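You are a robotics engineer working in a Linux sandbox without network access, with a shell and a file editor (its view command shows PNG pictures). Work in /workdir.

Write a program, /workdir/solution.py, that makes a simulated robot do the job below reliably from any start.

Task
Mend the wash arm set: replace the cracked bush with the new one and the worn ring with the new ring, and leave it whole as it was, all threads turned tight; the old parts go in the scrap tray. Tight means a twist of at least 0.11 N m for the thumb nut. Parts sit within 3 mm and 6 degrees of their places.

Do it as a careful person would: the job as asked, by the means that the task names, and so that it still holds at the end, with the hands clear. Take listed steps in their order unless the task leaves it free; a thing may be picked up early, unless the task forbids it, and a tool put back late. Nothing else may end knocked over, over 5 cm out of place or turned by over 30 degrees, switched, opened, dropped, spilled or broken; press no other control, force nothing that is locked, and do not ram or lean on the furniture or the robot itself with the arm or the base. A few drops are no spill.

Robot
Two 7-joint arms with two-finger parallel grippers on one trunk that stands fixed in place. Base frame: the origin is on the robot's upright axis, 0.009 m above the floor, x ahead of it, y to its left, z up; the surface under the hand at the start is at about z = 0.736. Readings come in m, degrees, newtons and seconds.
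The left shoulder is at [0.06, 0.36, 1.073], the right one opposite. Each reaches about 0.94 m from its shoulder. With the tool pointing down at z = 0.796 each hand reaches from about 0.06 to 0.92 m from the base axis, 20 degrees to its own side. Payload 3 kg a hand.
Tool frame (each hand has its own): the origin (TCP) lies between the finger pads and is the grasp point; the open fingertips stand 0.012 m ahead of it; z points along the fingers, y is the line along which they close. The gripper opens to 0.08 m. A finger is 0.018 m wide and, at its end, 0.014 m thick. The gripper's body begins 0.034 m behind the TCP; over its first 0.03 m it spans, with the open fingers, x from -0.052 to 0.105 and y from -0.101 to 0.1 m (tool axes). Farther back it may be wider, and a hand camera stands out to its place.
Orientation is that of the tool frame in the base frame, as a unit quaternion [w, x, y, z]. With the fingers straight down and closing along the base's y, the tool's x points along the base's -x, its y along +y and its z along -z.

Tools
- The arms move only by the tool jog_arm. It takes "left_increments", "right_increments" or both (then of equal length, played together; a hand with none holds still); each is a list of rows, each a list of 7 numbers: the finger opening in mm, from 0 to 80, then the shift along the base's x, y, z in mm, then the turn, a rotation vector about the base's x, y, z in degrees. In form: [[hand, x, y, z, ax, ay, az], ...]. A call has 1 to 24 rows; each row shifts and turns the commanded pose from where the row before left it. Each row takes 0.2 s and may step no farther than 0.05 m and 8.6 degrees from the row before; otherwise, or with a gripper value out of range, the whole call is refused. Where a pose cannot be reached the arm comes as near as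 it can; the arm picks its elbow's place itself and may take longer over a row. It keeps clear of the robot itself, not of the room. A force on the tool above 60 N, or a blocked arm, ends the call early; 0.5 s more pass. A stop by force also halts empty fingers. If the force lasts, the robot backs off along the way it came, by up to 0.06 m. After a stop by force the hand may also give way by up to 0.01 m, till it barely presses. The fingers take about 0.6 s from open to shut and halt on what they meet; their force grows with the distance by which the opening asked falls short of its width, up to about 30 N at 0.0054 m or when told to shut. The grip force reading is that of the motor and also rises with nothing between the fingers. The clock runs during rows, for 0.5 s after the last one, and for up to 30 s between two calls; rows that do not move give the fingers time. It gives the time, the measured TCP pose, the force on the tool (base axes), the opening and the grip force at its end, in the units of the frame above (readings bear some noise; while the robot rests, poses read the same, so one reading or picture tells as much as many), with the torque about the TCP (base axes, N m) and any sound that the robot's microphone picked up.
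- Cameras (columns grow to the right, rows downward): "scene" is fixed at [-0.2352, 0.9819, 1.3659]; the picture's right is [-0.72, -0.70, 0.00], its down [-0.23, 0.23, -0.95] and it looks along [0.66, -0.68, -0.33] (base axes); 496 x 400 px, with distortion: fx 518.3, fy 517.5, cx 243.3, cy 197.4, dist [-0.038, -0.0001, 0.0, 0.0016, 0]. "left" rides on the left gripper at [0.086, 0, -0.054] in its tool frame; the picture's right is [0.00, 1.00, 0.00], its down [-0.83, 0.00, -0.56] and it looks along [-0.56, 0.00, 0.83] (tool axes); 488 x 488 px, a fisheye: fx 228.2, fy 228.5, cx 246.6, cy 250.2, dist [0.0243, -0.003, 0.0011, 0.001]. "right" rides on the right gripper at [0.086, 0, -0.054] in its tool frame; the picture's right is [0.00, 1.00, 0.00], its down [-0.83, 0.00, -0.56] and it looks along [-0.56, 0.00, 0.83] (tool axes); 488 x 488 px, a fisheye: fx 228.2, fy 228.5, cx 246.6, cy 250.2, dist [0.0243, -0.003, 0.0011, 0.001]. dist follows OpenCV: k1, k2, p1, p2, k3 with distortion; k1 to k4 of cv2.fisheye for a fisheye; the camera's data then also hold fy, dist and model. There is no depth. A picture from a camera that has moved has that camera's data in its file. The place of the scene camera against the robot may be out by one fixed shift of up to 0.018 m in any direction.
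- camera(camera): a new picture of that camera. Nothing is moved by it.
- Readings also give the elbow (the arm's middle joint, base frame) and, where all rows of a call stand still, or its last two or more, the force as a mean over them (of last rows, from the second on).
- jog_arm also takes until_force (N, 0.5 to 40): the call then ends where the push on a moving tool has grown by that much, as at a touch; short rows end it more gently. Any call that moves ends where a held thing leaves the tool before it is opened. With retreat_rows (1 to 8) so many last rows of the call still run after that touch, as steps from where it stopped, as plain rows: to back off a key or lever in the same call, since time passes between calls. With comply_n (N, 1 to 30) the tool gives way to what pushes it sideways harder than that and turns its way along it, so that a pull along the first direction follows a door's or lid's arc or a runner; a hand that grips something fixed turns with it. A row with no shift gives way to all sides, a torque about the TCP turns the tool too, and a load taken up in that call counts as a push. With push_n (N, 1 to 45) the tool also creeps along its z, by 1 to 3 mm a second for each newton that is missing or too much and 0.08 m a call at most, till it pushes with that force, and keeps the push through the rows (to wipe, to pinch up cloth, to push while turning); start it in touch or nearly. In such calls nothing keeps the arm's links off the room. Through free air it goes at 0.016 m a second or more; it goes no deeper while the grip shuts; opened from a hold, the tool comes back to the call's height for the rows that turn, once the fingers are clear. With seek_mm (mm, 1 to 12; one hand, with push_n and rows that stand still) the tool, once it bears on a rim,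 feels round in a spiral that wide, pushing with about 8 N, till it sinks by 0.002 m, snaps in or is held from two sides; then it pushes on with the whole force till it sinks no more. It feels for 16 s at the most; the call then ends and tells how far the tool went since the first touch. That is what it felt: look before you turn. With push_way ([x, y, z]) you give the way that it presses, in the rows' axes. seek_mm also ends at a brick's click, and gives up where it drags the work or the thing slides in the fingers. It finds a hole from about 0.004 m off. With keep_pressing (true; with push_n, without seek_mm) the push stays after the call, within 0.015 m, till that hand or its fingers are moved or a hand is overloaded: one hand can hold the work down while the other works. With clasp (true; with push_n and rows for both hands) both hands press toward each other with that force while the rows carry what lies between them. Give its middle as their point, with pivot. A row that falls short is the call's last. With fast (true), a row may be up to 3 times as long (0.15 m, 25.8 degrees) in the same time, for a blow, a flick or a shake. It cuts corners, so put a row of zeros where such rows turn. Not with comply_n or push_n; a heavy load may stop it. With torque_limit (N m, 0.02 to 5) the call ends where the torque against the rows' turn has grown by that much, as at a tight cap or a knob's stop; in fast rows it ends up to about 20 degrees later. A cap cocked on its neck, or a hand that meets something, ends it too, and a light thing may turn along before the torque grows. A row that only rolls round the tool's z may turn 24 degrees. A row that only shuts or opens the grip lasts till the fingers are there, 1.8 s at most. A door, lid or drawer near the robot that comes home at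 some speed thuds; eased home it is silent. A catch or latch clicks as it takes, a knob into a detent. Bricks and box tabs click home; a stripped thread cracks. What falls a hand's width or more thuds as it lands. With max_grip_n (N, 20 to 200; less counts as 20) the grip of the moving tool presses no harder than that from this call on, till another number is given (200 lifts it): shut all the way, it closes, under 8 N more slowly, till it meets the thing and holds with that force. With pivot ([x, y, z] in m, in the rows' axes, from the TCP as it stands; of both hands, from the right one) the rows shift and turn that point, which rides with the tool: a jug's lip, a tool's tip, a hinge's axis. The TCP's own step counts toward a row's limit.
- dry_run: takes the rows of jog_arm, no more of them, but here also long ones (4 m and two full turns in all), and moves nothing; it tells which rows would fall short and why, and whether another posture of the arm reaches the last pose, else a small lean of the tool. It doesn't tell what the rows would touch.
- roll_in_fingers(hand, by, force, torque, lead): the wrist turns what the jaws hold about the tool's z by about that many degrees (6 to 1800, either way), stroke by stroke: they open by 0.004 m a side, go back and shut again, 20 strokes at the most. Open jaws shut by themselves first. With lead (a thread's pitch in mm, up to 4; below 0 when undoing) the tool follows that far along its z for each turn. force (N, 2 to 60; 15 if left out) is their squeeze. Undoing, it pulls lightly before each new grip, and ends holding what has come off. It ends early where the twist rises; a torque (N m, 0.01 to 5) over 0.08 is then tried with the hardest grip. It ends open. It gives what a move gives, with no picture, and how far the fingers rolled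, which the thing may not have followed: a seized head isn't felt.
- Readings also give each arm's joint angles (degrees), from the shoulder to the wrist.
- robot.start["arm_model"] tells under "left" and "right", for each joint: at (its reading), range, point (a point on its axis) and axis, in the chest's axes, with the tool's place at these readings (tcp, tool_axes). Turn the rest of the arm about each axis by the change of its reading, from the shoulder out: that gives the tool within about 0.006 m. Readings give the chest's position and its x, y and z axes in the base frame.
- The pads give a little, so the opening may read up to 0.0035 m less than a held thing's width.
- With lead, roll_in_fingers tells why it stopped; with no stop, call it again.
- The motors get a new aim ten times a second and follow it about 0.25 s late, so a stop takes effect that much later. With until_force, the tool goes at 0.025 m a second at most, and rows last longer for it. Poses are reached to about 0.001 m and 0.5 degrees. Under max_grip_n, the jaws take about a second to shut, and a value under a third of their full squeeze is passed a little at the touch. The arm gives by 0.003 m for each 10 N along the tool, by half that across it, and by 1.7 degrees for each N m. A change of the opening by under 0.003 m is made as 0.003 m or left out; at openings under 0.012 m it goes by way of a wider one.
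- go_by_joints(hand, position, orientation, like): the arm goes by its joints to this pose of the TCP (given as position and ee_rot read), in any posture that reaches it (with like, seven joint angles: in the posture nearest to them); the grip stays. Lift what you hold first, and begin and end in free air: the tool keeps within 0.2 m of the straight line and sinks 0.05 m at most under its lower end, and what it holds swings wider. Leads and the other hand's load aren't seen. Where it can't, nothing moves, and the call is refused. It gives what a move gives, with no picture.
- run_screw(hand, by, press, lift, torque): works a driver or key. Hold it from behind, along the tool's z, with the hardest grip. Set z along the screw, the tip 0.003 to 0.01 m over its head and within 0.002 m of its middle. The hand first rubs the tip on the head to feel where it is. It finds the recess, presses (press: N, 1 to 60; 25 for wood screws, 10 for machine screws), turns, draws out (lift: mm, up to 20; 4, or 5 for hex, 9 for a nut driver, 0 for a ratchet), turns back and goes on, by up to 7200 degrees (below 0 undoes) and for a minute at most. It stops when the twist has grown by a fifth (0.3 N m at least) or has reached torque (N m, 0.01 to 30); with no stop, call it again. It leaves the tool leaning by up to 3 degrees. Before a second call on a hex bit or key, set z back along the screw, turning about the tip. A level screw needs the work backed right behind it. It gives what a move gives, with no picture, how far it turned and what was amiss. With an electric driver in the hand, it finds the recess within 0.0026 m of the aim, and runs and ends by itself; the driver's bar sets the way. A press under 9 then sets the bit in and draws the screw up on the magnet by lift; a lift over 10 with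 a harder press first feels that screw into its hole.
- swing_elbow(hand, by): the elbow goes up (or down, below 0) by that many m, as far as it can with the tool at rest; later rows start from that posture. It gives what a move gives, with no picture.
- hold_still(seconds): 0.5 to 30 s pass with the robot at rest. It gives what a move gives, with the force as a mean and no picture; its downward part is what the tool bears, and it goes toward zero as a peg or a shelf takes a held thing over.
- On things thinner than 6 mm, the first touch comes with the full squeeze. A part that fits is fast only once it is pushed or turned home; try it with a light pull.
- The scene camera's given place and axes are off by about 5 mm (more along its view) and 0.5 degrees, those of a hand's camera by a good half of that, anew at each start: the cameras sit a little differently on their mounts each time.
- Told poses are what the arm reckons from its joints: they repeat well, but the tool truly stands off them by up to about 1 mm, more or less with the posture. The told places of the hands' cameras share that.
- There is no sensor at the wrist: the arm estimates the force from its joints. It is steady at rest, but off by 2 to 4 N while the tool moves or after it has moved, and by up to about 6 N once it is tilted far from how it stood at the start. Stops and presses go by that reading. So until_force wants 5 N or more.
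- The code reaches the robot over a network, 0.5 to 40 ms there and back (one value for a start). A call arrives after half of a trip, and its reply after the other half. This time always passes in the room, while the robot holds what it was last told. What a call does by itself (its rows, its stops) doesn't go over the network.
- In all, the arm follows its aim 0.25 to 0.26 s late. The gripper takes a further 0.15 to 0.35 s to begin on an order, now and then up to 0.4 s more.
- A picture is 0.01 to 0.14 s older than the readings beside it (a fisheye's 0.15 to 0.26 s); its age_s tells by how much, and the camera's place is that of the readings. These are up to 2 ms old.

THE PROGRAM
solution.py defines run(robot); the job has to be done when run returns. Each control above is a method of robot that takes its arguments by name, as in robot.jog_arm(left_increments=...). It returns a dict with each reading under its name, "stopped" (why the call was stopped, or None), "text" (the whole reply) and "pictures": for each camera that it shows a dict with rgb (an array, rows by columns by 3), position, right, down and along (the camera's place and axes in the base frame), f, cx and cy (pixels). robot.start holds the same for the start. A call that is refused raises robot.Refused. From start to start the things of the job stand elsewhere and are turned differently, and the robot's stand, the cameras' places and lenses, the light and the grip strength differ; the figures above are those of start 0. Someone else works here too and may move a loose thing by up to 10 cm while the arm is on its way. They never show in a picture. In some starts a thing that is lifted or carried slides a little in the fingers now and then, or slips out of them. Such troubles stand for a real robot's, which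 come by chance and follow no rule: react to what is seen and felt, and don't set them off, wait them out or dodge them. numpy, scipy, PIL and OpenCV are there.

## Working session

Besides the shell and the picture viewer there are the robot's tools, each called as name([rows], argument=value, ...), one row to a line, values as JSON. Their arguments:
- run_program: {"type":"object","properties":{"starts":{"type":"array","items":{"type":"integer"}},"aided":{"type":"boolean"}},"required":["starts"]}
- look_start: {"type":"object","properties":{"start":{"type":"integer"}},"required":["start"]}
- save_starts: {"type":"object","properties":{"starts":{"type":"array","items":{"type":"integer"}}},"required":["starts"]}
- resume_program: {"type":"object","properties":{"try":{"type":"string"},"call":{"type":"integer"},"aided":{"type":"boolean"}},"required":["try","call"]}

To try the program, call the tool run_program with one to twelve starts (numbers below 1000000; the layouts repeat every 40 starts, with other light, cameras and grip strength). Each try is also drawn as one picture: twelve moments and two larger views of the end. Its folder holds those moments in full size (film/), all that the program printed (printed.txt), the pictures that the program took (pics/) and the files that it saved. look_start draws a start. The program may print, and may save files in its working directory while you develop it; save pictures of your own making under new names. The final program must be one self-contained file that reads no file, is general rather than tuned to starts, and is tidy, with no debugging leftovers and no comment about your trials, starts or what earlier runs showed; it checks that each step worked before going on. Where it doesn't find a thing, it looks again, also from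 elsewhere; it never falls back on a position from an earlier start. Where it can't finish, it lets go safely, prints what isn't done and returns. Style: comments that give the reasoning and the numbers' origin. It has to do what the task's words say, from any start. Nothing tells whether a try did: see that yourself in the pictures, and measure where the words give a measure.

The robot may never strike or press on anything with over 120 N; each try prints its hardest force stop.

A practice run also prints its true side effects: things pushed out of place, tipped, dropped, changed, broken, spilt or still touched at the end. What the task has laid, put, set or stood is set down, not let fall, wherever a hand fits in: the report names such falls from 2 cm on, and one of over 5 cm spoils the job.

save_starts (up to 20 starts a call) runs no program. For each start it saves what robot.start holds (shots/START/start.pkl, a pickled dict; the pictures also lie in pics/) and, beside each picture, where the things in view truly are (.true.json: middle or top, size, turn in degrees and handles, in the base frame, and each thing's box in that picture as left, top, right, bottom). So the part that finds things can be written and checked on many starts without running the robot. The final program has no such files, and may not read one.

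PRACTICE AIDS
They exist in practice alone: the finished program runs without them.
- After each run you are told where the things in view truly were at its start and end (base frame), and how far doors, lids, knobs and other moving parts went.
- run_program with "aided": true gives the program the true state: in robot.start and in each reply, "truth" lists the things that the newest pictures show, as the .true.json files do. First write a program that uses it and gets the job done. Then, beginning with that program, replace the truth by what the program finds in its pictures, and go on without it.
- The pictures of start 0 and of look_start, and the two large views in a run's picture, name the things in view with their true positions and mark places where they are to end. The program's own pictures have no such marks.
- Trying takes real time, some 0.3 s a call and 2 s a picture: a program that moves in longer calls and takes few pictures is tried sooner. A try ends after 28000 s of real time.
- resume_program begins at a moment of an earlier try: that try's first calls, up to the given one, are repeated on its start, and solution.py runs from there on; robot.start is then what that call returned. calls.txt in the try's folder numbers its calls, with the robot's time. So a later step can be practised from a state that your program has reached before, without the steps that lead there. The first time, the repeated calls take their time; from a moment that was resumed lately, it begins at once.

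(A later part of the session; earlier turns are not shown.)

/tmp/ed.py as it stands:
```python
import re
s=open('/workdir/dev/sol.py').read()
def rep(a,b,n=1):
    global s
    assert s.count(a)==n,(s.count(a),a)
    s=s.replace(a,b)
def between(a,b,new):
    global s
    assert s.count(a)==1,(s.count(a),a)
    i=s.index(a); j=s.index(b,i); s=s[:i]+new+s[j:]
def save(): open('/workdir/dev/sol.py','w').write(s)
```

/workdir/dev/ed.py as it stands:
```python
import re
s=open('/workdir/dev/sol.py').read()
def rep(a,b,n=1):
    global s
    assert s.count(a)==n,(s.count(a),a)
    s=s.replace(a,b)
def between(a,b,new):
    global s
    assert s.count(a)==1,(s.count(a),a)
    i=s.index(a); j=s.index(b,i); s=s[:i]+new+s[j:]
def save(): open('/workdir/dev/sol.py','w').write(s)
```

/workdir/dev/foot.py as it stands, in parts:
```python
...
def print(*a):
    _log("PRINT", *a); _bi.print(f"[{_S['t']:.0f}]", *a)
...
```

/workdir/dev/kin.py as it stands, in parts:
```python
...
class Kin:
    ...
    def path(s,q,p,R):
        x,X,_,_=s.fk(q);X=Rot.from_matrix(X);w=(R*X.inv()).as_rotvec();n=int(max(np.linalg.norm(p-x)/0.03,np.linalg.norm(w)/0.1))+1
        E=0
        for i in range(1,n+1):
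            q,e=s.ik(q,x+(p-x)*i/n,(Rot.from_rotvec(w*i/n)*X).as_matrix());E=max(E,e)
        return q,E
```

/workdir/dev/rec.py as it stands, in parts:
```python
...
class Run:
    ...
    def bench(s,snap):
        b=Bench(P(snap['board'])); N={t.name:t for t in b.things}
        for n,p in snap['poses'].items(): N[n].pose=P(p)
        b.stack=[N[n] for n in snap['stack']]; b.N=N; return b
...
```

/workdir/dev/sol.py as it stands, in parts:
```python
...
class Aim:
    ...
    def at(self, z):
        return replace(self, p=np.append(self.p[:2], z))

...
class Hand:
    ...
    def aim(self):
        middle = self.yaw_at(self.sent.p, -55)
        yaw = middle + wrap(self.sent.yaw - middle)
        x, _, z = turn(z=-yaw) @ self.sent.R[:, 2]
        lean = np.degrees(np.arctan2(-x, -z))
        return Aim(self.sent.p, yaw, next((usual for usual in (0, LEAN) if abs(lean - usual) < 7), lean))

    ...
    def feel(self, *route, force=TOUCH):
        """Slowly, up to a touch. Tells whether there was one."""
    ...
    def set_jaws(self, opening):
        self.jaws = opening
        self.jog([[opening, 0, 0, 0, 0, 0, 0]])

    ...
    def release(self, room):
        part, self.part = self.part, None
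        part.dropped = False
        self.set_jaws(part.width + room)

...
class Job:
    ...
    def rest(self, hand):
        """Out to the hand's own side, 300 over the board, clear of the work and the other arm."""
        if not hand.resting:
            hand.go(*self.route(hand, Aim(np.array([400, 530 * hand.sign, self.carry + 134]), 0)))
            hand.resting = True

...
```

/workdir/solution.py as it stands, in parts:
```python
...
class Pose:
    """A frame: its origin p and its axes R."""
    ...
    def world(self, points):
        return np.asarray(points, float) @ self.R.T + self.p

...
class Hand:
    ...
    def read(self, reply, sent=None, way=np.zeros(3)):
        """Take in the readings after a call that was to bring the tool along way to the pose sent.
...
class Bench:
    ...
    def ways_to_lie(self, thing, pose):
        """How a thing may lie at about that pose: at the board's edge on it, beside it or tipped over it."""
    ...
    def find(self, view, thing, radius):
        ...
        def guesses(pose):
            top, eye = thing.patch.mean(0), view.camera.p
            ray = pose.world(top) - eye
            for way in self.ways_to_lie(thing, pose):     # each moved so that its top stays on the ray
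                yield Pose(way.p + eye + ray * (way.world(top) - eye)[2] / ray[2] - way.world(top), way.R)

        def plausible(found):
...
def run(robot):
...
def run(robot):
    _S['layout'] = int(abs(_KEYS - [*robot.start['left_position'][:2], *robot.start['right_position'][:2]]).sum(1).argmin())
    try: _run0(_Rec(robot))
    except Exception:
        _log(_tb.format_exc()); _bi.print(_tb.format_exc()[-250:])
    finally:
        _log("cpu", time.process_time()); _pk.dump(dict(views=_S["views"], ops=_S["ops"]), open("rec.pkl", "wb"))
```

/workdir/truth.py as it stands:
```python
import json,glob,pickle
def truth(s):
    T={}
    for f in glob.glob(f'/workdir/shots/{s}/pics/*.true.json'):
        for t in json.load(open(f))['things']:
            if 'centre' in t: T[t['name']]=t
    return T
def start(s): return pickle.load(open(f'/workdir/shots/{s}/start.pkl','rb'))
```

run_program(starts=[7,11,13,14,15,16,18,21,23,24,3,20], aided=true)

```text
start 7: the program ran to its end; ended at 0 s after 0 calls; force stops 0; side effects: none; picture: runs/017_start7/film.png
truly, at the start (base frame, m): new bush middle [0.54, 0.223, 0.757], turned -178.0 degrees; grey wash arm middle [0.701, -0.01, 0.819], turned -88.0 degrees; new ring middle [0.615, 0.23, 0.756], turned 72.0 degrees; steel rinse arm middle [0.701, -0.01, 0.858], turned -88.0 degrees; thumb nut middle [0.701, -0.01, 0.879], turned -88.0 degrees; cracked bush middle [0.701, -0.01, 0.797], turned -88.0 degrees; worn ring middle [0.701, -0.01, 0.84], turned -88.0 degrees; scrap tray top [0.609, -0.324, 0.753], turned -88.0 degrees; scrap tray middle [0.609, -0.324, 0.764], turned -88.0 degrees; green kit board middle [0.671, -0.011, 0.746], turned -88.0 degrees; service stand middle [0.701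, -0.01, 0.815], turned -88.0 degrees
truly, at the end (base frame, m): new bush middle [0.54, 0.223, 0.757], turned -178.0 degrees; grey wash arm middle [0.701, -0.01, 0.819], turned -88.0 degrees; new ring middle [0.615, 0.23, 0.756], turned 72.0 degrees; steel rinse arm middle [0.701, -0.01, 0.858], turned -88.0 degrees; thumb nut middle [0.701, -0.01, 0.879], turned -88.0 degrees; cracked bush middle [0.701, -0.01, 0.797], turned -88.0 degrees; worn ring middle [0.701, -0.01, 0.84], turned -88.0 degrees; scrap tray top [0.609, -0.324, 0.753], turned -88.0 degrees; scrap tray middle [0.609, -0.324, 0.764], turned -88.0 degrees; green kit board middle [0.671, -0.011, 0.746], turned -88.0 degrees; service stand middle [0.701, -0.01, 0.815], turned -88.0 degrees
err(thing, pose)}" if m else f"NONE {[(round(float(f.match), 2), round(float(f.visible), 2)) for f in _fits[-len(guesses):]]}", f"{dt:.2f}s")
                                            ~~~^^^^^^^^^
TypeError: object of type 'generator' has no len()

start 11: the program ran to its end; ended at 0 s after 0 calls; force stops 0; side effects: none; picture: runs/017_start11/film.png
truly, at the start (base frame, m): new bush middle [0.794, 0.147, 0.756], turned -125.0 degrees; grey wash arm middle [0.805, -0.093, 0.818], turned -102.0 degrees; new ring middle [0.656, 0.14, 0.755], turned 164.0 degrees; steel rinse arm middle [0.805, -0.093, 0.857], turned -102.0 degrees; thumb nut middle [0.805, -0.093, 0.878], turned -102.0 degrees; cracked bush middle [0.805, -0.093, 0.796], turned -102.0 degrees; worn ring middle [0.805, -0.093, 0.839], turned -102.0 degrees; scrap tray top [0.636, -0.374, 0.752], turned -102.0 degrees; scrap tray middle [0.636, -0.374, 0.763], turned -102.0 degrees
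truly, at the end (base frame, m): new bush middle [0.794, 0.147, 0.756], turned -125.0 degrees; grey wash arm middle [0.805, -0.093, 0.818], turned -102.0 degrees; new ring middle [0.656, 0.14, 0.755], turned 164.0 degrees; steel rinse arm middle [0.805, -0.093, 0.857], turned -102.0 degrees; thumb nut middle [0.805, -0.093, 0.878], turned -102.0 degrees; cracked bush middle [0.805, -0.093, 0.796], turned -102.0 degrees; worn ring middle [0.805, -0.093, 0.839], turned -102.0 degrees; scrap tray top [0.636, -0.374, 0.752], turned -102.0 degrees; scrap tray middle [0.636, -0.374, 0.763], turned -102.0 degrees
err(thing, pose)}" if m else f"NONE {[(round(float(f.match), 2), round(float(f.visible), 2)) for f in _fits[-len(guesses):]]}", f"{dt:.2f}s")
                                            ~~~^^^^^^^^^
TypeError: object of type 'generator' has no len()

start 13: the program ran to its end; ended at 0 s after 0 calls; force stops 0; side effects: none; picture: runs/017_start13/film.png
truly, at the start (base frame, m): new bush middle [0.59, 0.222, 0.767], turned -15.0 degrees; grey wash arm middle [0.705, -0.033, 0.829], turned -97.0 degrees; new ring middle [0.564, 0.115, 0.766], turned -49.0 degrees; steel rinse arm middle [0.705, -0.033, 0.868], turned -97.0 degrees; thumb nut middle [0.705, -0.033, 0.889], turned -97.0 degrees; cracked bush middle [0.705, -0.033, 0.807], turned -97.0 degrees; worn ring middle [0.705, -0.033, 0.85], turned -97.0 degrees; scrap tray top [0.563, -0.328, 0.763], turned -97.0 degrees; scrap tray middle [0.563, -0.328, 0.774], turned -97.0 degrees; service stand middle [0.705, -0.033, 0.826], turned -97.0 degrees; green kit board middle [0.676, -0.029, 0.756], turned -97.0 degrees
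truly, at the end (base frame, m): new bush middle [0.59, 0.222, 0.767], turned -15.0 degrees; grey wash arm middle [0.705, -0.033, 0.829], turned -97.0 degrees; new ring middle [0.564, 0.115, 0.766], turned -49.0 degrees; steel rinse arm middle [0.705, -0.033, 0.868], turned -97.0 degrees; thumb nut middle [0.705, -0.033, 0.889], turned -97.0 degrees; cracked bush middle [0.705, -0.033, 0.807], turned -97.0 degrees; worn ring middle [0.705, -0.033, 0.85], turned -97.0 degrees; scrap tray top [0.563, -0.328, 0.763], turned -97.0 degrees; scrap tray middle [0.563, -0.328, 0.774], turned -97.0 degrees; service stand middle [0.705, -0.033, 0.826], turned -97.0 degrees; green kit board middle [0.676, -0.029, 0.756], turned -97.0 degrees
err(thing, pose)}" if m else f"NONE {[(round(float(f.match), 2), round(float(f.visible), 2)) for f in _fits[-len(guesses):]]}", f"{dt:.2f}s")
                                            ~~~^^^^^^^^^
TypeError: object of type 'generator' has no len()

start 14: the program ran to its end; ended at 0 s after 0 calls; force stops 0; side effects: none; picture: runs/017_start14/film.png
truly, at the start (base frame, m): new bush middle [0.743, 0.044, 0.757], turned 37.0 degrees; grey wash arm middle [0.778, -0.192, 0.819], turned -105.0 degrees; new ring middle [0.734, -0.049, 0.756], turned 157.0 degrees; steel rinse arm middle [0.778, -0.192, 0.858], turned -105.0 degrees; thumb nut middle [0.778, -0.192, 0.879], turned -105.0 degrees; cracked bush middle [0.778, -0.192, 0.797], turned -105.0 degrees; worn ring middle [0.778, -0.192, 0.84], turned -105.0 degrees; scrap tray top [0.598, -0.465, 0.753], turned -105.0 degrees; scrap tray middle [0.598, -0.465, 0.764], turned -105.0 degrees
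truly, at the end (base frame, m): new bush middle [0.743, 0.044, 0.757], turned 37.0 degrees; grey wash arm middle [0.778, -0.192, 0.819], turned -105.0 degrees; new ring middle [0.734, -0.049, 0.756], turned 157.0 degrees; steel rinse arm middle [0.778, -0.192, 0.858], turned -105.0 degrees; thumb nut middle [0.778, -0.192, 0.879], turned -105.0 degrees; cracked bush middle [0.778, -0.192, 0.797], turned -105.0 degrees; worn ring middle [0.778, -0.192, 0.84], turned -105.0 degrees; scrap tray top [0.598, -0.465, 0.753], turned -105.0 degrees; scrap tray middle [0.598, -0.465, 0.764], turned -105.0 degrees
err(thing, pose)}" if m else f"NONE {[(round(float(f.match), 2), round(float(f.visible), 2)) for f in _fits[-len(guesses):]]}", f"{dt:.2f}s")
                                            ~~~^^^^^^^^^
TypeError: object of type 'generator' has no len()

start 15: the program ran to its end; ended at 0 s after 0 calls; force stops 0; side effects: none; picture: runs/017_start15/film.png
truly, at the start (base frame, m): new bush middle [0.538, 0.198, 0.751], turned -176.0 degrees; grey wash arm middle [0.717, 0.005, 0.813], turned -87.0 degrees; new ring middle [0.638, 0.169, 0.75], turned -11.0 degrees; steel rinse arm middle [0.717, 0.005, 0.852], turned -87.0 degrees; thumb nut middle [0.717, 0.005, 0.873], turned -87.0 degrees; cracked bush middle [0.717, 0.005, 0.791], turned -87.0 degrees; worn ring middle [0.717, 0.005, 0.834], turned -87.0 degrees; scrap tray top [0.627, -0.31, 0.747], turned -87.0 degrees; scrap tray middle [0.627, -0.31, 0.758], turned -87.0 degrees; service stand middle [0.717, 0.005, 0.81], turned -87.0 degrees; green kit board middle [0.687, 0.003, 0.74], turned -87.0 degrees
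truly, at the end (base frame, m): new bush middle [0.538, 0.198, 0.751], turned -176.0 degrees; grey wash arm middle [0.717, 0.005, 0.813], turned -87.0 degrees; new ring middle [0.638, 0.169, 0.75], turned -11.0 degrees; steel rinse arm middle [0.717, 0.005, 0.852], turned -87.0 degrees; thumb nut middle [0.717, 0.005, 0.873], turned -87.0 degrees; cracked bush middle [0.717, 0.005, 0.791], turned -87.0 degrees; worn ring middle [0.717, 0.005, 0.834], turned -87.0 degrees; scrap tray top [0.627, -0.31, 0.747], turned -87.0 degrees; scrap tray middle [0.627, -0.31, 0.758], turned -87.0 degrees; service stand middle [0.717, 0.005, 0.81], turned -87.0 degrees; green kit board middle [0.687, 0.003, 0.74], turned -87.0 degrees
err(thing, pose)}" if m else f"NONE {[(round(float(f.match), 2), round(float(f.visible), 2)) for f in _fits[-len(guesses):]]}", f"{dt:.2f}s")
                                            ~~~^^^^^^^^^
TypeError: object of type 'generator' has no len()

start 16: the program ran to its end; ended at 0 s after 0 calls; force stops 0; side effects: none; picture: runs/017_start16/film.png
truly, at the start (base frame, m): new bush middle [0.587, 0.286, 0.753], turned -117.0 degrees; grey wash arm middle [0.768, 0.097, 0.815], turned -78.0 degrees; new ring middle [0.48, 0.161, 0.746], turned 142.0 degrees; steel rinse arm middle [0.768, 0.097, 0.854], turned -78.0 degrees; thumb nut middle [0.768, 0.097, 0.875], turned -78.0 degrees; cracked bush middle [0.768, 0.097, 0.793], turned -78.0 degrees; worn ring middle [0.768, 0.097, 0.836], turned -78.0 degrees; scrap tray top [0.727, -0.228, 0.749], turned -78.0 degrees; scrap tray middle [0.727, -0.228, 0.76], turned -78.0 degrees; service stand middle [0.768, 0.097, 0.812], turned -78.0 degrees; green kit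 board middle [0.739, 0.091, 0.742], turned -78.0 degrees
truly, at the end (base frame, m): new bush middle [0.587, 0.286, 0.753], turned -117.0 degrees; grey wash arm middle [0.768, 0.097, 0.815], turned -78.0 degrees; new ring middle [0.48, 0.161, 0.746], turned 142.0 degrees; steel rinse arm middle [0.768, 0.097, 0.854], turned -78.0 degrees; thumb nut middle [0.768, 0.097, 0.875], turned -78.0 degrees; cracked bush middle [0.768, 0.097, 0.793], turned -78.0 degrees; worn ring middle [0.768, 0.097, 0.836], turned -78.0 degrees; scrap tray top [0.727, -0.228, 0.749], turned -78.0 degrees; scrap tray middle [0.727, -0.228, 0.76], turned -78.0 degrees; service stand middle [0.768, 0.097, 0.812], turned -78.0 degrees; green kit board middle [0.739, 0.091, 0.742], turned -78.0 degrees
err(thing, pose)}" if m else f"NONE {[(round(float(f.match), 2), round(float(f.visible), 2)) for f in _fits[-len(guesses):]]}", f"{dt:.2f}s")
                                            ~~~^^^^^^^^^
TypeError: object of type 'generator' has no len()

start 18: the program ran to its end; ended at 0 s after 0 calls; force stops 0; side effects: none; picture: runs/017_start18/film.png
truly, at the start (base frame, m): new bush middle [0.466, 0.187, 0.744], turned -4.0 degrees; grey wash arm middle [0.762, 0.102, 0.812], turned -80.0 degrees; new ring middle [0.673, 0.309, 0.749], turned -11.0 degrees; steel rinse arm middle [0.762, 0.102, 0.851], turned -80.0 degrees; thumb nut middle [0.762, 0.102, 0.872], turned -80.0 degrees; cracked bush middle [0.762, 0.102, 0.79], turned -80.0 degrees; worn ring middle [0.762, 0.102, 0.833], turned -80.0 degrees; scrap tray top [0.715, -0.222, 0.746], turned -80.0 degrees; scrap tray middle [0.715, -0.222, 0.757], turned -80.0 degrees; green kit board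 middle [0.733, 0.097, 0.739], turned -80.0 degrees; service stand middle [0.762, 0.102, 0.808], turned -80.0 degrees
truly, at the end (base frame, m): new bush middle [0.466, 0.187, 0.744], turned -4.0 degrees; grey wash arm middle [0.762, 0.102, 0.812], turned -80.0 degrees; new ring middle [0.673, 0.309, 0.749], turned -11.0 degrees; steel rinse arm middle [0.762, 0.102, 0.851], turned -80.0 degrees; thumb nut middle [0.762, 0.102, 0.872], turned -80.0 degrees; cracked bush middle [0.762, 0.102, 0.79], turned -80.0 degrees; worn ring middle [0.762, 0.102, 0.833], turned -80.0 degrees; scrap tray top [0.715, -0.222, 0.746], turned -80.0 degrees; scrap tray middle [0.715, -0.222, 0.757], turned -80.0 degrees; green kit board middle [0.733, 0.097, 0.739], turned -80.0 degrees; service stand middle [0.762, 0.102, 0.808], turned -80.0 degrees
err(thing, pose)}" if m else f"NONE {[(round(float(f.match), 2), round(float(f.visible), 2)) for f in _fits[-len(guesses):]]}", f"{dt:.2f}s")
                                            ~~~^^^^^^^^^
TypeError: object of type 'generator' has no len()

start 21: the program ran to its end; ended at 0 s after 0 calls; force stops 0; side effects: none; picture: runs/017_start21/film.png
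truly, at the start (base frame, m): new bush middle [0.633, 0.268, 0.753], turned -55.0 degrees; grey wash arm middle [0.733, 0.045, 0.815], turned -81.0 degrees; new ring middle [0.631, 0.158, 0.752], turned -41.0 degrees; steel rinse arm middle [0.733, 0.045, 0.854], turned -81.0 degrees; thumb nut middle [0.733, 0.045, 0.875], turned -81.0 degrees; cracked bush middle [0.733, 0.045, 0.793], turned -81.0 degrees; worn ring middle [0.733, 0.045, 0.836], turned -81.0 degrees; scrap tray top [0.676, -0.277, 0.749], turned -81.0 degrees; scrap tray middle [0.676, -0.277, 0.76], turned -81.0 degrees; service stand middle [0.733, 0.045, 0.811], turned -81.0 degrees; green kit board middle [0.704, 0.041, 0.742], turned -81.0 degrees
truly, at the end (base frame, m): new bush middle [0.633, 0.268, 0.753], turned -55.0 degrees; grey wash arm middle [0.733, 0.045, 0.815], turned -81.0 degrees; new ring middle [0.631, 0.158, 0.752], turned -41.0 degrees; steel rinse arm middle [0.733, 0.045, 0.854], turned -81.0 degrees; thumb nut middle [0.733, 0.045, 0.875], turned -81.0 degrees; cracked bush middle [0.733, 0.045, 0.793], turned -81.0 degrees; worn ring middle [0.733, 0.045, 0.836], turned -81.0 degrees; scrap tray top [0.676, -0.277, 0.749], turned -81.0 degrees; scrap tray middle [0.676, -0.277, 0.76], turned -81.0 degrees; service stand middle [0.733, 0.045, 0.811], turned -81.0 degrees; green kit board middle [0.704, 0.041, 0.742], turned -81.0 degrees
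err(thing, pose)}" if m else f"NONE {[(round(float(f.match), 2), round(float(f.visible), 2)) for f in _fits[-len(guesses):]]}", f"{dt:.2f}s")
                                            ~~~^^^^^^^^^
TypeError: object of type 'generator' has no len()

start 23: the program ran to its end; ended at 0 s after 0 calls; force stops 0; side effects: none; picture: runs/017_start23/film.png
truly, at the start (base frame, m): new bush middle [0.437, 0.066, 0.759], turned -131.0 degrees; grey wash arm middle [0.698, -0.058, 0.827], turned -92.0 degrees; new ring middle [0.629, 0.134, 0.764], turned 22.0 degrees; steel rinse arm middle [0.698, -0.058, 0.866], turned -92.0 degrees; thumb nut middle [0.698, -0.058, 0.887], turned -92.0 degrees; cracked bush middle [0.698, -0.058, 0.805], turned -92.0 degrees; worn ring middle [0.698, -0.058, 0.848], turned -92.0 degrees; scrap tray top [0.582, -0.365, 0.761], turned -92.0 degrees; scrap tray middle [0.582, -0.365, 0.772], turned -92.0 degrees; service stand middle [0.698, -0.058, 0.824], turned -92.0 degrees; green kit board middle [0.668, -0.057, 0.754], turned -92.0 degrees
truly, at the end (base frame, m): new bush middle [0.437, 0.066, 0.759], turned -131.0 degrees; grey wash arm middle [0.698, -0.058, 0.827], turned -92.0 degrees; new ring middle [0.629, 0.134, 0.764], turned 22.0 degrees; steel rinse arm middle [0.698, -0.058, 0.866], turned -92.0 degrees; thumb nut middle [0.698, -0.058, 0.887], turned -92.0 degrees; cracked bush middle [0.698, -0.058, 0.805], turned -92.0 degrees; worn ring middle [0.698, -0.058, 0.848], turned -92.0 degrees; scrap tray top [0.582, -0.365, 0.761], turned -92.0 degrees; scrap tray middle [0.582, -0.365, 0.772], turned -92.0 degrees; service stand middle [0.698, -0.058, 0.824], turned -92.0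 degrees; green kit board middle [0.668, -0.057, 0.754], turned -92.0 degrees
err(thing, pose)}" if m else f"NONE {[(round(float(f.match), 2), round(float(f.visible), 2)) for f in _fits[-len(guesses):]]}", f"{dt:.2f}s")
                                            ~~~^^^^^^^^^
TypeError: object of type 'generator' has no len()

start 24: the program ran to its end; ended at 0 s after 0 calls; force stops 0; side effects: none; picture: runs/017_start24/film.png
truly, at the start (base frame, m): new bush middle [0.788, 0.273, 0.768], turned 113.0 degrees; grey wash arm middle [0.794, 0.106, 0.83], turned -89.0 degrees; new ring middle [0.588, 0.298, 0.767], turned 59.0 degrees; steel rinse arm middle [0.794, 0.106, 0.869], turned -89.0 degrees; thumb nut middle [0.794, 0.106, 0.89], turned -89.0 degrees; cracked bush middle [0.794, 0.106, 0.808], turned -89.0 degrees; worn ring middle [0.794, 0.106, 0.851], turned -89.0 degrees; scrap tray top [0.692, -0.205, 0.764], turned -89.0 degrees; scrap tray middle [0.692, -0.205, 0.775], turned -89.0 degrees
truly, at the end (base frame, m): new bush middle [0.788, 0.273, 0.768], turned 113.0 degrees; grey wash arm middle [0.794, 0.106, 0.83], turned -89.0 degrees; new ring middle [0.588, 0.298, 0.767], turned 59.0 degrees; steel rinse arm middle [0.794, 0.106, 0.869], turned -89.0 degrees; thumb nut middle [0.794, 0.106, 0.89], turned -89.0 degrees; cracked bush middle [0.794, 0.106, 0.808], turned -89.0 degrees; worn ring middle [0.794, 0.106, 0.851], turned -89.0 degrees; scrap tray top [0.692, -0.205, 0.764], turned -89.0 degrees; scrap tray middle [0.692, -0.205, 0.775], turned -89.0 degrees
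err(thing, pose)}" if m else f"NONE {[(round(float(f.match), 2), round(float(f.visible), 2)) for f in _fits[-len(guesses):]]}", f"{dt:.2f}s")
                                            ~~~^^^^^^^^^
TypeError: object of type 'generator' has no len()

start 3: the program ran to its end; ended at 0 s after 0 calls; force stops 0; side effects: none; picture: runs/017_start3/film.png
truly, at the start (base frame, m): new bush middle [0.693, 0.116, 0.761], turned -18.0 degrees; grey wash arm middle [0.721, -0.022, 0.823], turned -96.0 degrees; new ring middle [0.494, 0.154, 0.754], turned -173.0 degrees; steel rinse arm middle [0.721, -0.022, 0.862], turned -96.0 degrees; thumb nut middle [0.721, -0.022, 0.883], turned -96.0 degrees; cracked bush middle [0.721, -0.022, 0.801], turned -96.0 degrees; worn ring middle [0.721, -0.022, 0.844], turned -96.0 degrees; scrap tray top [0.582, -0.318, 0.757], turned -96.0 degrees; scrap tray middle [0.582, -0.318, 0.768], turned -96.0 degrees; service stand middle [0.721, -0.022, 0.819], turned -96.0 degrees; green kit board middle [0.691, -0.019, 0.75], turned -96.0 degrees
truly, at the end (base frame, m): new bush middle [0.693, 0.116, 0.761], turned -18.0 degrees; grey wash arm middle [0.721, -0.022, 0.823], turned -96.0 degrees; new ring middle [0.494, 0.154, 0.754], turned -173.0 degrees; steel rinse arm middle [0.721, -0.022, 0.862], turned -96.0 degrees; thumb nut middle [0.721, -0.022, 0.883], turned -96.0 degrees; cracked bush middle [0.721, -0.022, 0.801], turned -96.0 degrees; worn ring middle [0.721, -0.022, 0.844], turned -96.0 degrees; scrap tray top [0.582, -0.318, 0.757], turned -96.0 degrees; scrap tray middle [0.582, -0.318, 0.768], turned -96.0 degrees; service stand middle [0.721, -0.022, 0.819], turned -96.0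 degrees; green kit board middle [0.691, -0.019, 0.75], turned -96.0 degrees
err(thing, pose)}" if m else f"NONE {[(round(float(f.match), 2), round(float(f.visible), 2)) for f in _fits[-len(guesses):]]}", f"{dt:.2f}s")
                                            ~~~^^^^^^^^^
TypeError: object of type 'generator' has no len()

start 20: the program ran to its end; ended at 0 s after 0 calls; force stops 0; side effects: none; picture: runs/017_start20/film.png
truly, at the start (base frame, m): new bush middle [0.728, 0.197, 0.763], turned 137.0 degrees; grey wash arm middle [0.755, 0.049, 0.825], turned -95.0 degrees; new ring middle [0.629, 0.279, 0.762], turned 108.0 degrees; steel rinse arm middle [0.755, 0.049, 0.864], turned -95.0 degrees; thumb nut middle [0.755, 0.049, 0.885], turned -95.0 degrees; cracked bush middle [0.755, 0.049, 0.803], turned -95.0 degrees; worn ring middle [0.755, 0.049, 0.846], turned -95.0 degrees; scrap tray top [0.624, -0.251, 0.759], turned -95.0 degrees; scrap tray middle [0.624, -0.251, 0.77], turned -95.0 degrees; service stand middle [0.755, 0.049, 0.822], turned -95.0 degrees; green kit board middle [0.725, 0.052, 0.752], turned -95.0 degrees
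truly, at the end (base frame, m): new bush middle [0.728, 0.197, 0.763], turned 137.0 degrees; grey wash arm middle [0.755, 0.049, 0.825], turned -95.0 degrees; new ring middle [0.629, 0.279, 0.762], turned 108.0 degrees; steel rinse arm middle [0.755, 0.049, 0.864], turned -95.0 degrees; thumb nut middle [0.755, 0.049, 0.885], turned -95.0 degrees; cracked bush middle [0.755, 0.049, 0.803], turned -95.0 degrees; worn ring middle [0.755, 0.049, 0.846], turned -95.0 degrees; scrap tray top [0.624, -0.251, 0.759], turned -95.0 degrees; scrap tray middle [0.624, -0.251, 0.77], turned -95.0 degrees; service stand middle [0.755, 0.049, 0.822], turned -95.0 degrees; green kit board middle [0.725, 0.052, 0.752], turned -95.0 degrees
err(thing, pose)}" if m else f"NONE {[(round(float(f.match), 2), round(float(f.visible), 2)) for f in _fits[-len(guesses):]]}", f"{dt:.2f}s")
                                            ~~~^^^^^^^^^
TypeError: object of type 'generator' has no len()
```

```bash
cd /workdir/dev && python3 - <<'EOF'
exec(open('ed.py').read())
rep('''            for way in self.ways_to_lie(thing, pose):     # each moved so that its top stays on the ray
                yield Pose(way.p + eye + ray * (way.world(top) - eye)[2] / ray[2] - way.world(top), way.R)
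''','''            return [Pose(way.p + eye + ray * (way.world(top) - eye)[2] / ray[2] - way.world(top), way.R)
                    for way in self.ways_to_lie(thing, pose)]     # each moved so that its top stays on the ray
''')
save()
EOF
cat > smoke.py <<'EOF'
import sys,os;sys.path.insert(0,'/workdir');sys.path.insert(0,'/workdir/dev')
from truth import start
S=start(7);os.makedirs('/tmp/smoke',exist_ok=True);os.chdir('/tmp/smoke')
import solution
class R:
    class Refused(Exception): pass
    start=S
    def jog_arm(s,**k): raise s.Refused('smoke reached the first call')
solution.run(R())
EOF
cat mk.sh; cd .. && sh dev/mk.sh && cd dev && python3 smoke.py | cut -c1-200; cat /tmp/o1.txt
```

```text
cat /workdir/dev/sol.py /workdir/dev/foot.py > /workdir/solution.py && python3 -m py_compile /workdir/solution.py && rm -rf /workdir/__pycache__ && echo built
built
[0] Stopped: smoke reached the first call. Not done: find the set, the new parts and the tray; take the thumb nut off; take the rinse arm off; put the worn ring in the tray; take the wash arm off; put
~~~~~~~~~^^^^^
  File "/workdir/dev/smoke.py", line 8, in jog_arm
    def jog_arm(s,**k): raise s.Refused('smoke reached the first call')
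                        ^^^^^^^^^^^^^^^^^^^^^^^^^^^^^^^^^^^^^^^^^^^^^^^
R.Refused: smoke reached the first call
```

```bash
cd /workdir/dev && python3 - <<'EOF'
exec(open('ed.py').read())
between('''        for hand in self.hands:
            try:
                if hand.part:
                    hand.feel(hand.aim.at''','''

def run(robot)''','''        def let_go(hand):
            if hand.part:
                hand.feel(hand.aim.at(self.bench.board.p[2]))
                hand.release(12)

        def draw_back(hand):
            if hand.jaws == 0 and not hand.part:
                hand.set_jaws(min(80, hand.opening + 12))
            self.rest(hand)

        for hand in self.hands if self.bench else []:
            for action in (let_go, draw_back):
                try:
                    action(hand)
                except (Mishap, self.robot.Refused) as trouble:
                    print(f"While taking the {hand.side} hand away: {trouble}.")
''')
save()
EOF
cd .. && sh dev/mk.sh && cd dev && python3 smoke.py | cut -c1-200
```

```text
built
[0] Stopped: smoke reached the first call. Not done: find the set, the new parts and the tray; take the thumb nut off; take the rinse arm off; put the worn ring in the tray; take the wash arm off; put
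[0] While taking the left hand away: smoke reached the first call.
[0] While taking the right hand away: smoke reached the first call.
```

run_program(starts=[7,11,13,14,15,16,18,21,23,24,3,20], aided=true)

```text
start 7: the program ran to its end; ended at 444 s after 256 calls; force stops 0; side effects: none; picture: runs/018_start7/film.png
truly, at the start (base frame, m): new bush middle [0.54, 0.223, 0.757], turned -178.0 degrees; grey wash arm middle [0.701, -0.01, 0.819], turned -88.0 degrees; new ring middle [0.615, 0.23, 0.756], turned 72.0 degrees; steel rinse arm middle [0.701, -0.01, 0.858], turned -88.0 degrees; thumb nut middle [0.701, -0.01, 0.879], turned -88.0 degrees; cracked bush middle [0.701, -0.01, 0.797], turned -88.0 degrees; worn ring middle [0.701, -0.01, 0.84], turned -88.0 degrees; scrap tray top [0.609, -0.324, 0.753], turned -88.0 degrees; scrap tray middle [0.609, -0.324, 0.764], turned -88.0 degrees; green kit board middle [0.671, -0.011, 0.746], turned -88.0 degrees; service stand middle [0.701, -0.01, 0.815], turned -88.0 degrees
truly, at the end (base frame, m): new bush middle [0.702, -0.01, 0.797], turned 150.0 degrees; grey wash arm middle [0.702, -0.01, 0.819], turned -87.0 degrees; new ring middle [0.701, -0.01, 0.84], turned 73.0 degrees; steel rinse arm middle [0.701, -0.01, 0.858], turned -87.0 degrees; thumb nut middle [0.701, -0.01, 0.879], turned 139.0 degrees; cracked bush middle [0.612, -0.337, 0.761], turned -88.0 degrees; worn ring middle [0.609, -0.29, 0.76], turned -87.0 degrees; scrap tray top [0.609, -0.324, 0.753], turned -88.0 degrees; scrap tray middle [0.609, -0.324, 0.764], turned -88.0 degrees
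[441] Done: the set is whole and tight, and the old parts are in the tray.

start 11: the program ran to its end; ended at 481 s after 276 calls; force stops 0; side effects: none; picture: runs/018_start11/film.png
truly, at the start (base frame, m): new bush middle [0.794, 0.147, 0.756], turned -125.0 degrees; grey wash arm middle [0.805, -0.093, 0.818], turned -102.0 degrees; new ring middle [0.656, 0.14, 0.755], turned 164.0 degrees; steel rinse arm middle [0.805, -0.093, 0.857], turned -102.0 degrees; thumb nut middle [0.805, -0.093, 0.878], turned -102.0 degrees; cracked bush middle [0.805, -0.093, 0.796], turned -102.0 degrees; worn ring middle [0.805, -0.093, 0.839], turned -102.0 degrees; scrap tray top [0.636, -0.374, 0.752], turned -102.0 degrees; scrap tray middle [0.636, -0.374, 0.763], turned -102.0 degrees
truly, at the end (base frame, m): new bush middle [0.805, -0.093, 0.796], turned -170.0 degrees; grey wash arm middle [0.804, -0.093, 0.818], turned -102.0 degrees; new ring middle [0.804, -0.094, 0.839], turned 164.0 degrees; steel rinse arm middle [0.804, -0.093, 0.857], turned -102.0 degrees; thumb nut middle [0.804, -0.093, 0.878], turned 135.0 degrees; cracked bush middle [0.633, -0.385, 0.76], turned -176.0 degrees; worn ring middle [0.643, -0.339, 0.759], turned -102.0 degrees; scrap tray top [0.636, -0.374, 0.752], turned -102.0 degrees; scrap tray middle [0.636, -0.374, 0.763], turned -102.0 degrees; red crew t-shirt middle [0.741, -0.655, 0.786], its own corners (two of the hem, then the upper outer ends) [[0.647, -0.642, 0.745], [0.754, -0.639, 0.744], [0.634, -0.763, 0.754], [0.686, -0.582, 0.743]], the middle of its top edge [0.841, -0.709, 0.747], 12% lying open
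[268] Trying again: the grey wash arm is not where it was.
[478] Done: the set is whole and tight, and the old parts are in the tray.

start 13: the program ran to its end; ended at 244 s after 113 calls; force stops 0; side effects: none; picture: runs/018_start13/film.png
truly, at the start (base frame, m): new bush middle [0.59, 0.222, 0.767], turned -15.0 degrees; grey wash arm middle [0.705, -0.033, 0.829], turned -97.0 degrees; new ring middle [0.564, 0.115, 0.766], turned -49.0 degrees; steel rinse arm middle [0.705, -0.033, 0.868], turned -97.0 degrees; thumb nut middle [0.705, -0.033, 0.889], turned -97.0 degrees; cracked bush middle [0.705, -0.033, 0.807], turned -97.0 degrees; worn ring middle [0.705, -0.033, 0.85], turned -97.0 degrees; scrap tray top [0.563, -0.328, 0.763], turned -97.0 degrees; scrap tray middle [0.563, -0.328, 0.774], turned -97.0 degrees; service stand middle [0.705, -0.033, 0.826], turned -97.0 degrees; green kit board middle [0.676, -0.029, 0.756], turned -97.0 degrees
truly, at the end (base frame, m): new bush middle [0.59, 0.222, 0.767], turned -15.0 degrees; grey wash arm middle [0.705, -0.034, 0.829], turned 99.0 degrees; new ring middle [0.564, 0.115, 0.766], turned -49.0 degrees; steel rinse arm middle [0.705, -0.034, 0.868], turned 100.0 degrees; thumb nut middle [0.672, -0.293, 0.768], turned -163.0 degrees; cracked bush middle [0.705, -0.034, 0.807], turned 99.0 degrees; worn ring middle [0.705, -0.034, 0.85], turned 100.0 degrees; scrap tray top [0.563, -0.328, 0.763], turned -97.0 degrees; scrap tray middle [0.563, -0.328, 0.774], turned -97.0 degrees; red crew t-shirt middle [0.693, -0.598, 0.797], its own corners (two of the hem, then the upper outer ends) [[0.599, -0.594, 0.756], [0.705, -0.581, 0.755], [0.597, -0.716, 0.765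], [0.632, -0.53, 0.754]], the middle of its top edge [0.798, -0.643, 0.758], 12% lying open
[141] Trying again: the steel rinse arm is not seen on the spindle.
[238] Stopped: the steel rinse arm is not to be found. Not done: take the rinse arm off; put the worn ring in the tray; take the wash arm off; put the cracked bush in the tray; fit the new bush; lay the new ring ready; lay the thumb nut ready; put the wash arm back; fit the new ring; put the rinse arm back; screw the thumb nut on tight; check that the rinse arm is still in line; check that the old parts are still in the tray.

start 14: the program ran to its end; ended at 468 s after 278 calls; force stops 0; side effects: none; picture: runs/018_start14/film.png
truly, at the start (base frame, m): new bush middle [0.743, 0.044, 0.757], turned 37.0 degrees; grey wash arm middle [0.778, -0.192, 0.819], turned -105.0 degrees; new ring middle [0.734, -0.049, 0.756], turned 157.0 degrees; steel rinse arm middle [0.778, -0.192, 0.858], turned -105.0 degrees; thumb nut middle [0.778, -0.192, 0.879], turned -105.0 degrees; cracked bush middle [0.778, -0.192, 0.797], turned -105.0 degrees; worn ring middle [0.778, -0.192, 0.84], turned -105.0 degrees; scrap tray top [0.598, -0.465, 0.753], turned -105.0 degrees; scrap tray middle [0.598, -0.465, 0.764], turned -105.0 degrees
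truly, at the end (base frame, m): new bush middle [0.778, -0.192, 0.797], turned -11.0 degrees; grey wash arm middle [0.778, -0.191, 0.819], turned -104.0 degrees; new ring middle [0.778, -0.192, 0.84], turned 156.0 degrees; steel rinse arm middle [0.777, -0.193, 0.858], turned -105.0 degrees; thumb nut middle [0.777, -0.192, 0.879], turned 4.0 degrees; cracked bush middle [0.594, -0.474, 0.761], turned -100.0 degrees; worn ring middle [0.607, -0.428, 0.76], turned -105.0 degrees; scrap tray top [0.598, -0.465, 0.753], turned -105.0 degrees; scrap tray middle [0.598, -0.465, 0.764], turned -105.0 degrees
[465] Done: the set is whole and tight, and the old parts are in the tray.

start 15: the program ran to its end; ended at 495 s after 289 calls; force stops 0; side effects: none; picture: runs/018_start15/film.png
truly, at the start (base frame, m): new bush middle [0.538, 0.198, 0.751], turned -176.0 degrees; grey wash arm middle [0.717, 0.005, 0.813], turned -87.0 degrees; new ring middle [0.638, 0.169, 0.75], turned -11.0 degrees; steel rinse arm middle [0.717, 0.005, 0.852], turned -87.0 degrees; thumb nut middle [0.717, 0.005, 0.873], turned -87.0 degrees; cracked bush middle [0.717, 0.005, 0.791], turned -87.0 degrees; worn ring middle [0.717, 0.005, 0.834], turned -87.0 degrees; scrap tray top [0.627, -0.31, 0.747], turned -87.0 degrees; scrap tray middle [0.627, -0.31, 0.758], turned -87.0 degrees; service stand middle [0.717, 0.005, 0.81], turned -87.0 degrees; green kit board middle [0.687, 0.003, 0.74], turned -87.0 degrees
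truly, at the end (base frame, m): new bush middle [0.717, 0.004, 0.791], turned 84.0 degrees; grey wash arm middle [0.717, 0.004, 0.813], turned -88.0 degrees; new ring middle [0.717, 0.005, 0.834], turned -26.0 degrees; steel rinse arm middle [0.716, 0.004, 0.852], turned -87.0 degrees; thumb nut middle [0.717, 0.005, 0.873], turned 151.0 degrees; cracked bush middle [0.627, -0.298, 0.755], turned 149.0 degrees; worn ring middle [0.631, -0.346, 0.754], turned -148.0 degrees; scrap tray top [0.627, -0.31, 0.747], turned -87.0 degrees; scrap tray middle [0.627, -0.31, 0.758], turned -87.0 degrees
[491] Done: the set is whole and tight, and the old parts are in the tray.

start 16: the program ran to its end; ended at 551 s after 313 calls; force stops 0; side effects: none; picture: runs/018_start16/film.png
truly, at the start (base frame, m): new bush middle [0.587, 0.286, 0.753], turned -117.0 degrees; grey wash arm middle [0.768, 0.097, 0.815], turned -78.0 degrees; new ring middle [0.48, 0.161, 0.746], turned 142.0 degrees; steel rinse arm middle [0.768, 0.097, 0.854], turned -78.0 degrees; thumb nut middle [0.768, 0.097, 0.875], turned -78.0 degrees; cracked bush middle [0.768, 0.097, 0.793], turned -78.0 degrees; worn ring middle [0.768, 0.097, 0.836], turned -78.0 degrees; scrap tray top [0.727, -0.228, 0.749], turned -78.0 degrees; scrap tray middle [0.727, -0.228, 0.76], turned -78.0 degrees; service stand middle [0.768, 0.097, 0.812], turned -78.0 degrees; green kit board middle [0.739, 0.091, 0.742], turned -78.0 degrees
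truly, at the end (base frame, m): new bush middle [0.769, 0.097, 0.793], turned 143.0 degrees; grey wash arm middle [0.769, 0.097, 0.815], turned -78.0 degrees; new ring middle [0.768, 0.098, 0.836], turned 143.0 degrees; steel rinse arm middle [0.769, 0.097, 0.854], turned -78.0 degrees; thumb nut middle [0.768, 0.097, 0.875], turned 161.0 degrees; cracked bush middle [0.726, -0.217, 0.757], turned -68.0 degrees; worn ring middle [0.735, -0.263, 0.756], turned 174.0 degrees; scrap tray top [0.727, -0.228, 0.749], turned -78.0 degrees
[168] Trying again: the worn ring is not where it was.
[547] Done: the set is whole and tight, and the old parts are in the tray.

start 18: the program ran to its end; ended at 400 s after 263 calls; force stops 0; side effects: none; picture: runs/018_start18/film.png
truly, at the start (base frame, m): new bush middle [0.466, 0.187, 0.744], turned -4.0 degrees; grey wash arm middle [0.762, 0.102, 0.812], turned -80.0 degrees; new ring middle [0.673, 0.309, 0.749], turned -11.0 degrees; steel rinse arm middle [0.762, 0.102, 0.851], turned -80.0 degrees; thumb nut middle [0.762, 0.102, 0.872], turned -80.0 degrees; cracked bush middle [0.762, 0.102, 0.79], turned -80.0 degrees; worn ring middle [0.762, 0.102, 0.833], turned -80.0 degrees; scrap tray top [0.715, -0.222, 0.746], turned -80.0 degrees; scrap tray middle [0.715, -0.222, 0.757], turned -80.0 degrees; green kit board middle [0.733, 0.097, 0.739], turned -80.0 degrees; service stand middle [0.762, 0.102, 0.808], turned -80.0 degrees
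truly, at the end (base frame, m): new bush middle [0.763, 0.102, 0.79], turned -51.0 degrees; grey wash arm middle [0.615, 0.268, 0.756], turned -80.0 degrees; new ring middle [0.651, 0.076, 0.749], turned 54.0 degrees; steel rinse arm middle [0.724, 0.083, 0.767], turned -79.0 degrees; thumb nut middle [0.725, 0.358, 0.751], turned 20.0 degrees; cracked bush middle [0.712, -0.211, 0.754], turned -51.0 degrees; worn ring middle [0.72, -0.255, 0.753], turned -110.0 degrees; scrap tray top [0.715, -0.221, 0.746], turned -80.0 degrees
[352] Trying again: the steel rinse arm slipped out of the fingers.
[396] Stopped: neither hand can get at the steel rinse arm. Not done: put the rinse arm back; screw the thumb nut on tight; check that the rinse arm is still in line; check that the old parts are still in the tray.

start 21: the program ran to its end; ended at 481 s after 281 calls; force stops 0; side effects: none; picture: runs/018_start21/film.png
truly, at the start (base frame, m): new bush middle [0.633, 0.268, 0.753], turned -55.0 degrees; grey wash arm middle [0.733, 0.045, 0.815], turned -81.0 degrees; new ring middle [0.631, 0.158, 0.752], turned -41.0 degrees; steel rinse arm middle [0.733, 0.045, 0.854], turned -81.0 degrees; thumb nut middle [0.733, 0.045, 0.875], turned -81.0 degrees; cracked bush middle [0.733, 0.045, 0.793], turned -81.0 degrees; worn ring middle [0.733, 0.045, 0.836], turned -81.0 degrees; scrap tray top [0.676, -0.277, 0.749], turned -81.0 degrees; scrap tray middle [0.676, -0.277, 0.76], turned -81.0 degrees; service stand middle [0.733, 0.045, 0.811], turned -81.0 degrees; green kit board middle [0.704, 0.041, 0.742], turned -81.0 degrees
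truly, at the end (base frame, m): new bush middle [0.733, 0.046, 0.793], turned -130.0 degrees; grey wash arm middle [0.733, 0.046, 0.815], turned -83.0 degrees; new ring middle [0.733, 0.046, 0.836], turned -133.0 degrees; steel rinse arm middle [0.733, 0.046, 0.854], turned -83.0 degrees; thumb nut middle [0.732, 0.046, 0.875], turned 138.0 degrees; cracked bush middle [0.672, -0.266, 0.757], turned -57.0 degrees; worn ring middle [0.677, -0.312, 0.756], turned -141.0 degrees; scrap tray top [0.676, -0.277, 0.749], turned -81.0 degrees
[479] Done: the set is whole and tight, and the old parts are in the tray.

start 23: the program ran to its end; ended at 445 s after 261 calls; force stops 0; side effects: none; picture: runs/018_start23/film.png
truly, at the start (base frame, m): new bush middle [0.437, 0.066, 0.759], turned -131.0 degrees; grey wash arm middle [0.698, -0.058, 0.827], turned -92.0 degrees; new ring middle [0.629, 0.134, 0.764], turned 22.0 degrees; steel rinse arm middle [0.698, -0.058, 0.866], turned -92.0 degrees; thumb nut middle [0.698, -0.058, 0.887], turned -92.0 degrees; cracked bush middle [0.698, -0.058, 0.805], turned -92.0 degrees; worn ring middle [0.698, -0.058, 0.848], turned -92.0 degrees; scrap tray top [0.582, -0.365, 0.761], turned -92.0 degrees; scrap tray middle [0.582, -0.365, 0.772], turned -92.0 degrees; service stand middle [0.698, -0.058, 0.824], turned -92.0 degrees; green kit board middle [0.668, -0.057, 0.754], turned -92.0 degrees
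truly, at the end (base frame, m): new bush middle [0.698, -0.058, 0.805], turned -95.0 degrees; grey wash arm middle [0.699, -0.058, 0.827], turned -92.0 degrees; new ring middle [0.698, -0.058, 0.848], turned 22.0 degrees; steel rinse arm middle [0.699, -0.058, 0.866], turned -92.0 degrees; thumb nut middle [0.698, -0.058, 0.887], turned 164.0 degrees; cracked bush middle [0.584, -0.376, 0.769], turned -77.0 degrees; worn ring middle [0.585, -0.327, 0.768], turned -92.0 degrees; scrap tray top [0.583, -0.365, 0.761], turned -92.0 degrees; scrap tray middle [0.583, -0.365, 0.772], turned -92.0 degrees; red crew t-shirt middle [0.736, -0.622, 0.795], its own corners (two of the hem, then the upper outer ends) [[0.642, -0.627, 0.754], [0.746, -0.605, 0.753], [0.651, -0.748, 0.763], [0.669, -0.561, 0.752]], the middle of its top edge [0.845, -0.658, 0.756], 12% lying open
[442] Done: the set is whole and tight, and the old parts are in the tray.

start 24: the program ran to its end; ended at 499 s after 285 calls; force stops 0; side effects: sa old bush was dropped, not set down; cracked bush was let fall 11 cm into its place; picture: runs/018_start24/film.png
truly, at the start (base frame, m): new bush middle [0.788, 0.273, 0.768], turned 113.0 degrees; grey wash arm middle [0.794, 0.106, 0.83], turned -89.0 degrees; new ring middle [0.588, 0.298, 0.767], turned 59.0 degrees; steel rinse arm middle [0.794, 0.106, 0.869], turned -89.0 degrees; thumb nut middle [0.794, 0.106, 0.89], turned -89.0 degrees; cracked bush middle [0.794, 0.106, 0.808], turned -89.0 degrees; worn ring middle [0.794, 0.106, 0.851], turned -89.0 degrees; scrap tray top [0.692, -0.205, 0.764], turned -89.0 degrees; scrap tray middle [0.692, -0.205, 0.775], turned -89.0 degrees
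truly, at the end (base frame, m): new bush middle [0.794, 0.105, 0.808], turned 90.0 degrees; grey wash arm middle [0.794, 0.106, 0.83], turned -90.0 degrees; new ring middle [0.794, 0.106, 0.851], turned -32.0 degrees; steel rinse arm middle [0.794, 0.105, 0.869], turned -89.0 degrees; thumb nut middle [0.794, 0.106, 0.89], turned 139.0 degrees; cracked bush middle [0.693, -0.214, 0.772], turned -116.0 degrees; worn ring middle [0.691, -0.17, 0.771], turned 76.0 degrees; scrap tray top [0.692, -0.205, 0.764], turned -89.0 degrees
[494] Done: the set is whole and tight, and the old parts are in the tray.

start 3: the program ran to its end; ended at 463 s after 272 calls; force stops 0; side effects: none; picture: runs/018_start3/film.png
truly, at the start (base frame, m): new bush middle [0.693, 0.116, 0.761], turned -18.0 degrees; grey wash arm middle [0.721, -0.022, 0.823], turned -96.0 degrees; new ring middle [0.494, 0.154, 0.754], turned -173.0 degrees; steel rinse arm middle [0.721, -0.022, 0.862], turned -96.0 degrees; thumb nut middle [0.721, -0.022, 0.883], turned -96.0 degrees; cracked bush middle [0.721, -0.022, 0.801], turned -96.0 degrees; worn ring middle [0.721, -0.022, 0.844], turned -96.0 degrees; scrap tray top [0.582, -0.318, 0.757], turned -96.0 degrees; scrap tray middle [0.582, -0.318, 0.768], turned -96.0 degrees; service stand middle [0.721, -0.022, 0.819], turned -96.0 degrees; green kit board middle [0.691, -0.019, 0.75], turned -96.0 degrees
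truly, at the end (base frame, m): new bush middle [0.721, -0.021, 0.801], turned -18.0 degrees; grey wash arm middle [0.722, -0.021, 0.823], turned -96.0 degrees; new ring middle [0.721, -0.021, 0.844], turned -82.0 degrees; steel rinse arm middle [0.721, -0.021, 0.862], turned -96.0 degrees; thumb nut middle [0.721, -0.022, 0.883], turned 141.0 degrees; cracked bush middle [0.583, -0.329, 0.765], turned -176.0 degrees; worn ring middle [0.589, -0.282, 0.764], turned -96.0 degrees; scrap tray top [0.582, -0.318, 0.757], turned -96.0 degrees; scrap tray middle [0.582, -0.318, 0.768], turned -96.0 degrees; red crew t-shirt middle [0.715, -0.587, 0.791], its own corners (two of the hem, then the upper outer ends) [[0.621, -0.585, 0.75], [0.727, -0.57, 0.749], [0.621, -0.706, 0.759], [0.653, -0.52, 0.748]], the middle of its top edge [0.821, -0.631, 0.752], 12% lying open
[209] Trying again: the cracked bush is not where it was.
[461] Done: the set is whole and tight, and the old parts are in the tray.

start 20: the program ran to its end; ended at 502 s after 287 calls; force stops 0; side effects: none; picture: runs/018_start20/film.png
truly, at the start (base frame, m): new bush middle [0.728, 0.197, 0.763], turned 137.0 degrees; grey wash arm middle [0.755, 0.049, 0.825], turned -95.0 degrees; new ring middle [0.629, 0.279, 0.762], turned 108.0 degrees; steel rinse arm middle [0.755, 0.049, 0.864], turned -95.0 degrees; thumb nut middle [0.755, 0.049, 0.885], turned -95.0 degrees; cracked bush middle [0.755, 0.049, 0.803], turned -95.0 degrees; worn ring middle [0.755, 0.049, 0.846], turned -95.0 degrees; scrap tray top [0.624, -0.251, 0.759], turned -95.0 degrees; scrap tray middle [0.624, -0.251, 0.77], turned -95.0 degrees; service stand middle [0.755, 0.049, 0.822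], turned -95.0 degrees; green kit board middle [0.725, 0.052, 0.752], turned -95.0 degrees
truly, at the end (base frame, m): new bush middle [0.755, 0.049, 0.803], turned 127.0 degrees; grey wash arm middle [0.755, 0.048, 0.825], turned -95.0 degrees; new ring middle [0.755, 0.049, 0.846], turned 107.0 degrees; steel rinse arm middle [0.755, 0.048, 0.864], turned -95.0 degrees; thumb nut middle [0.754, 0.049, 0.885], turned 141.0 degrees; cracked bush middle [0.622, -0.263, 0.767], turned -42.0 degrees; worn ring middle [0.626, -0.216, 0.766], turned 70.0 degrees; scrap tray top [0.624, -0.251, 0.759], turned -95.0 degrees
[499] Done: the set is whole and tight, and the old parts are in the tray.
```

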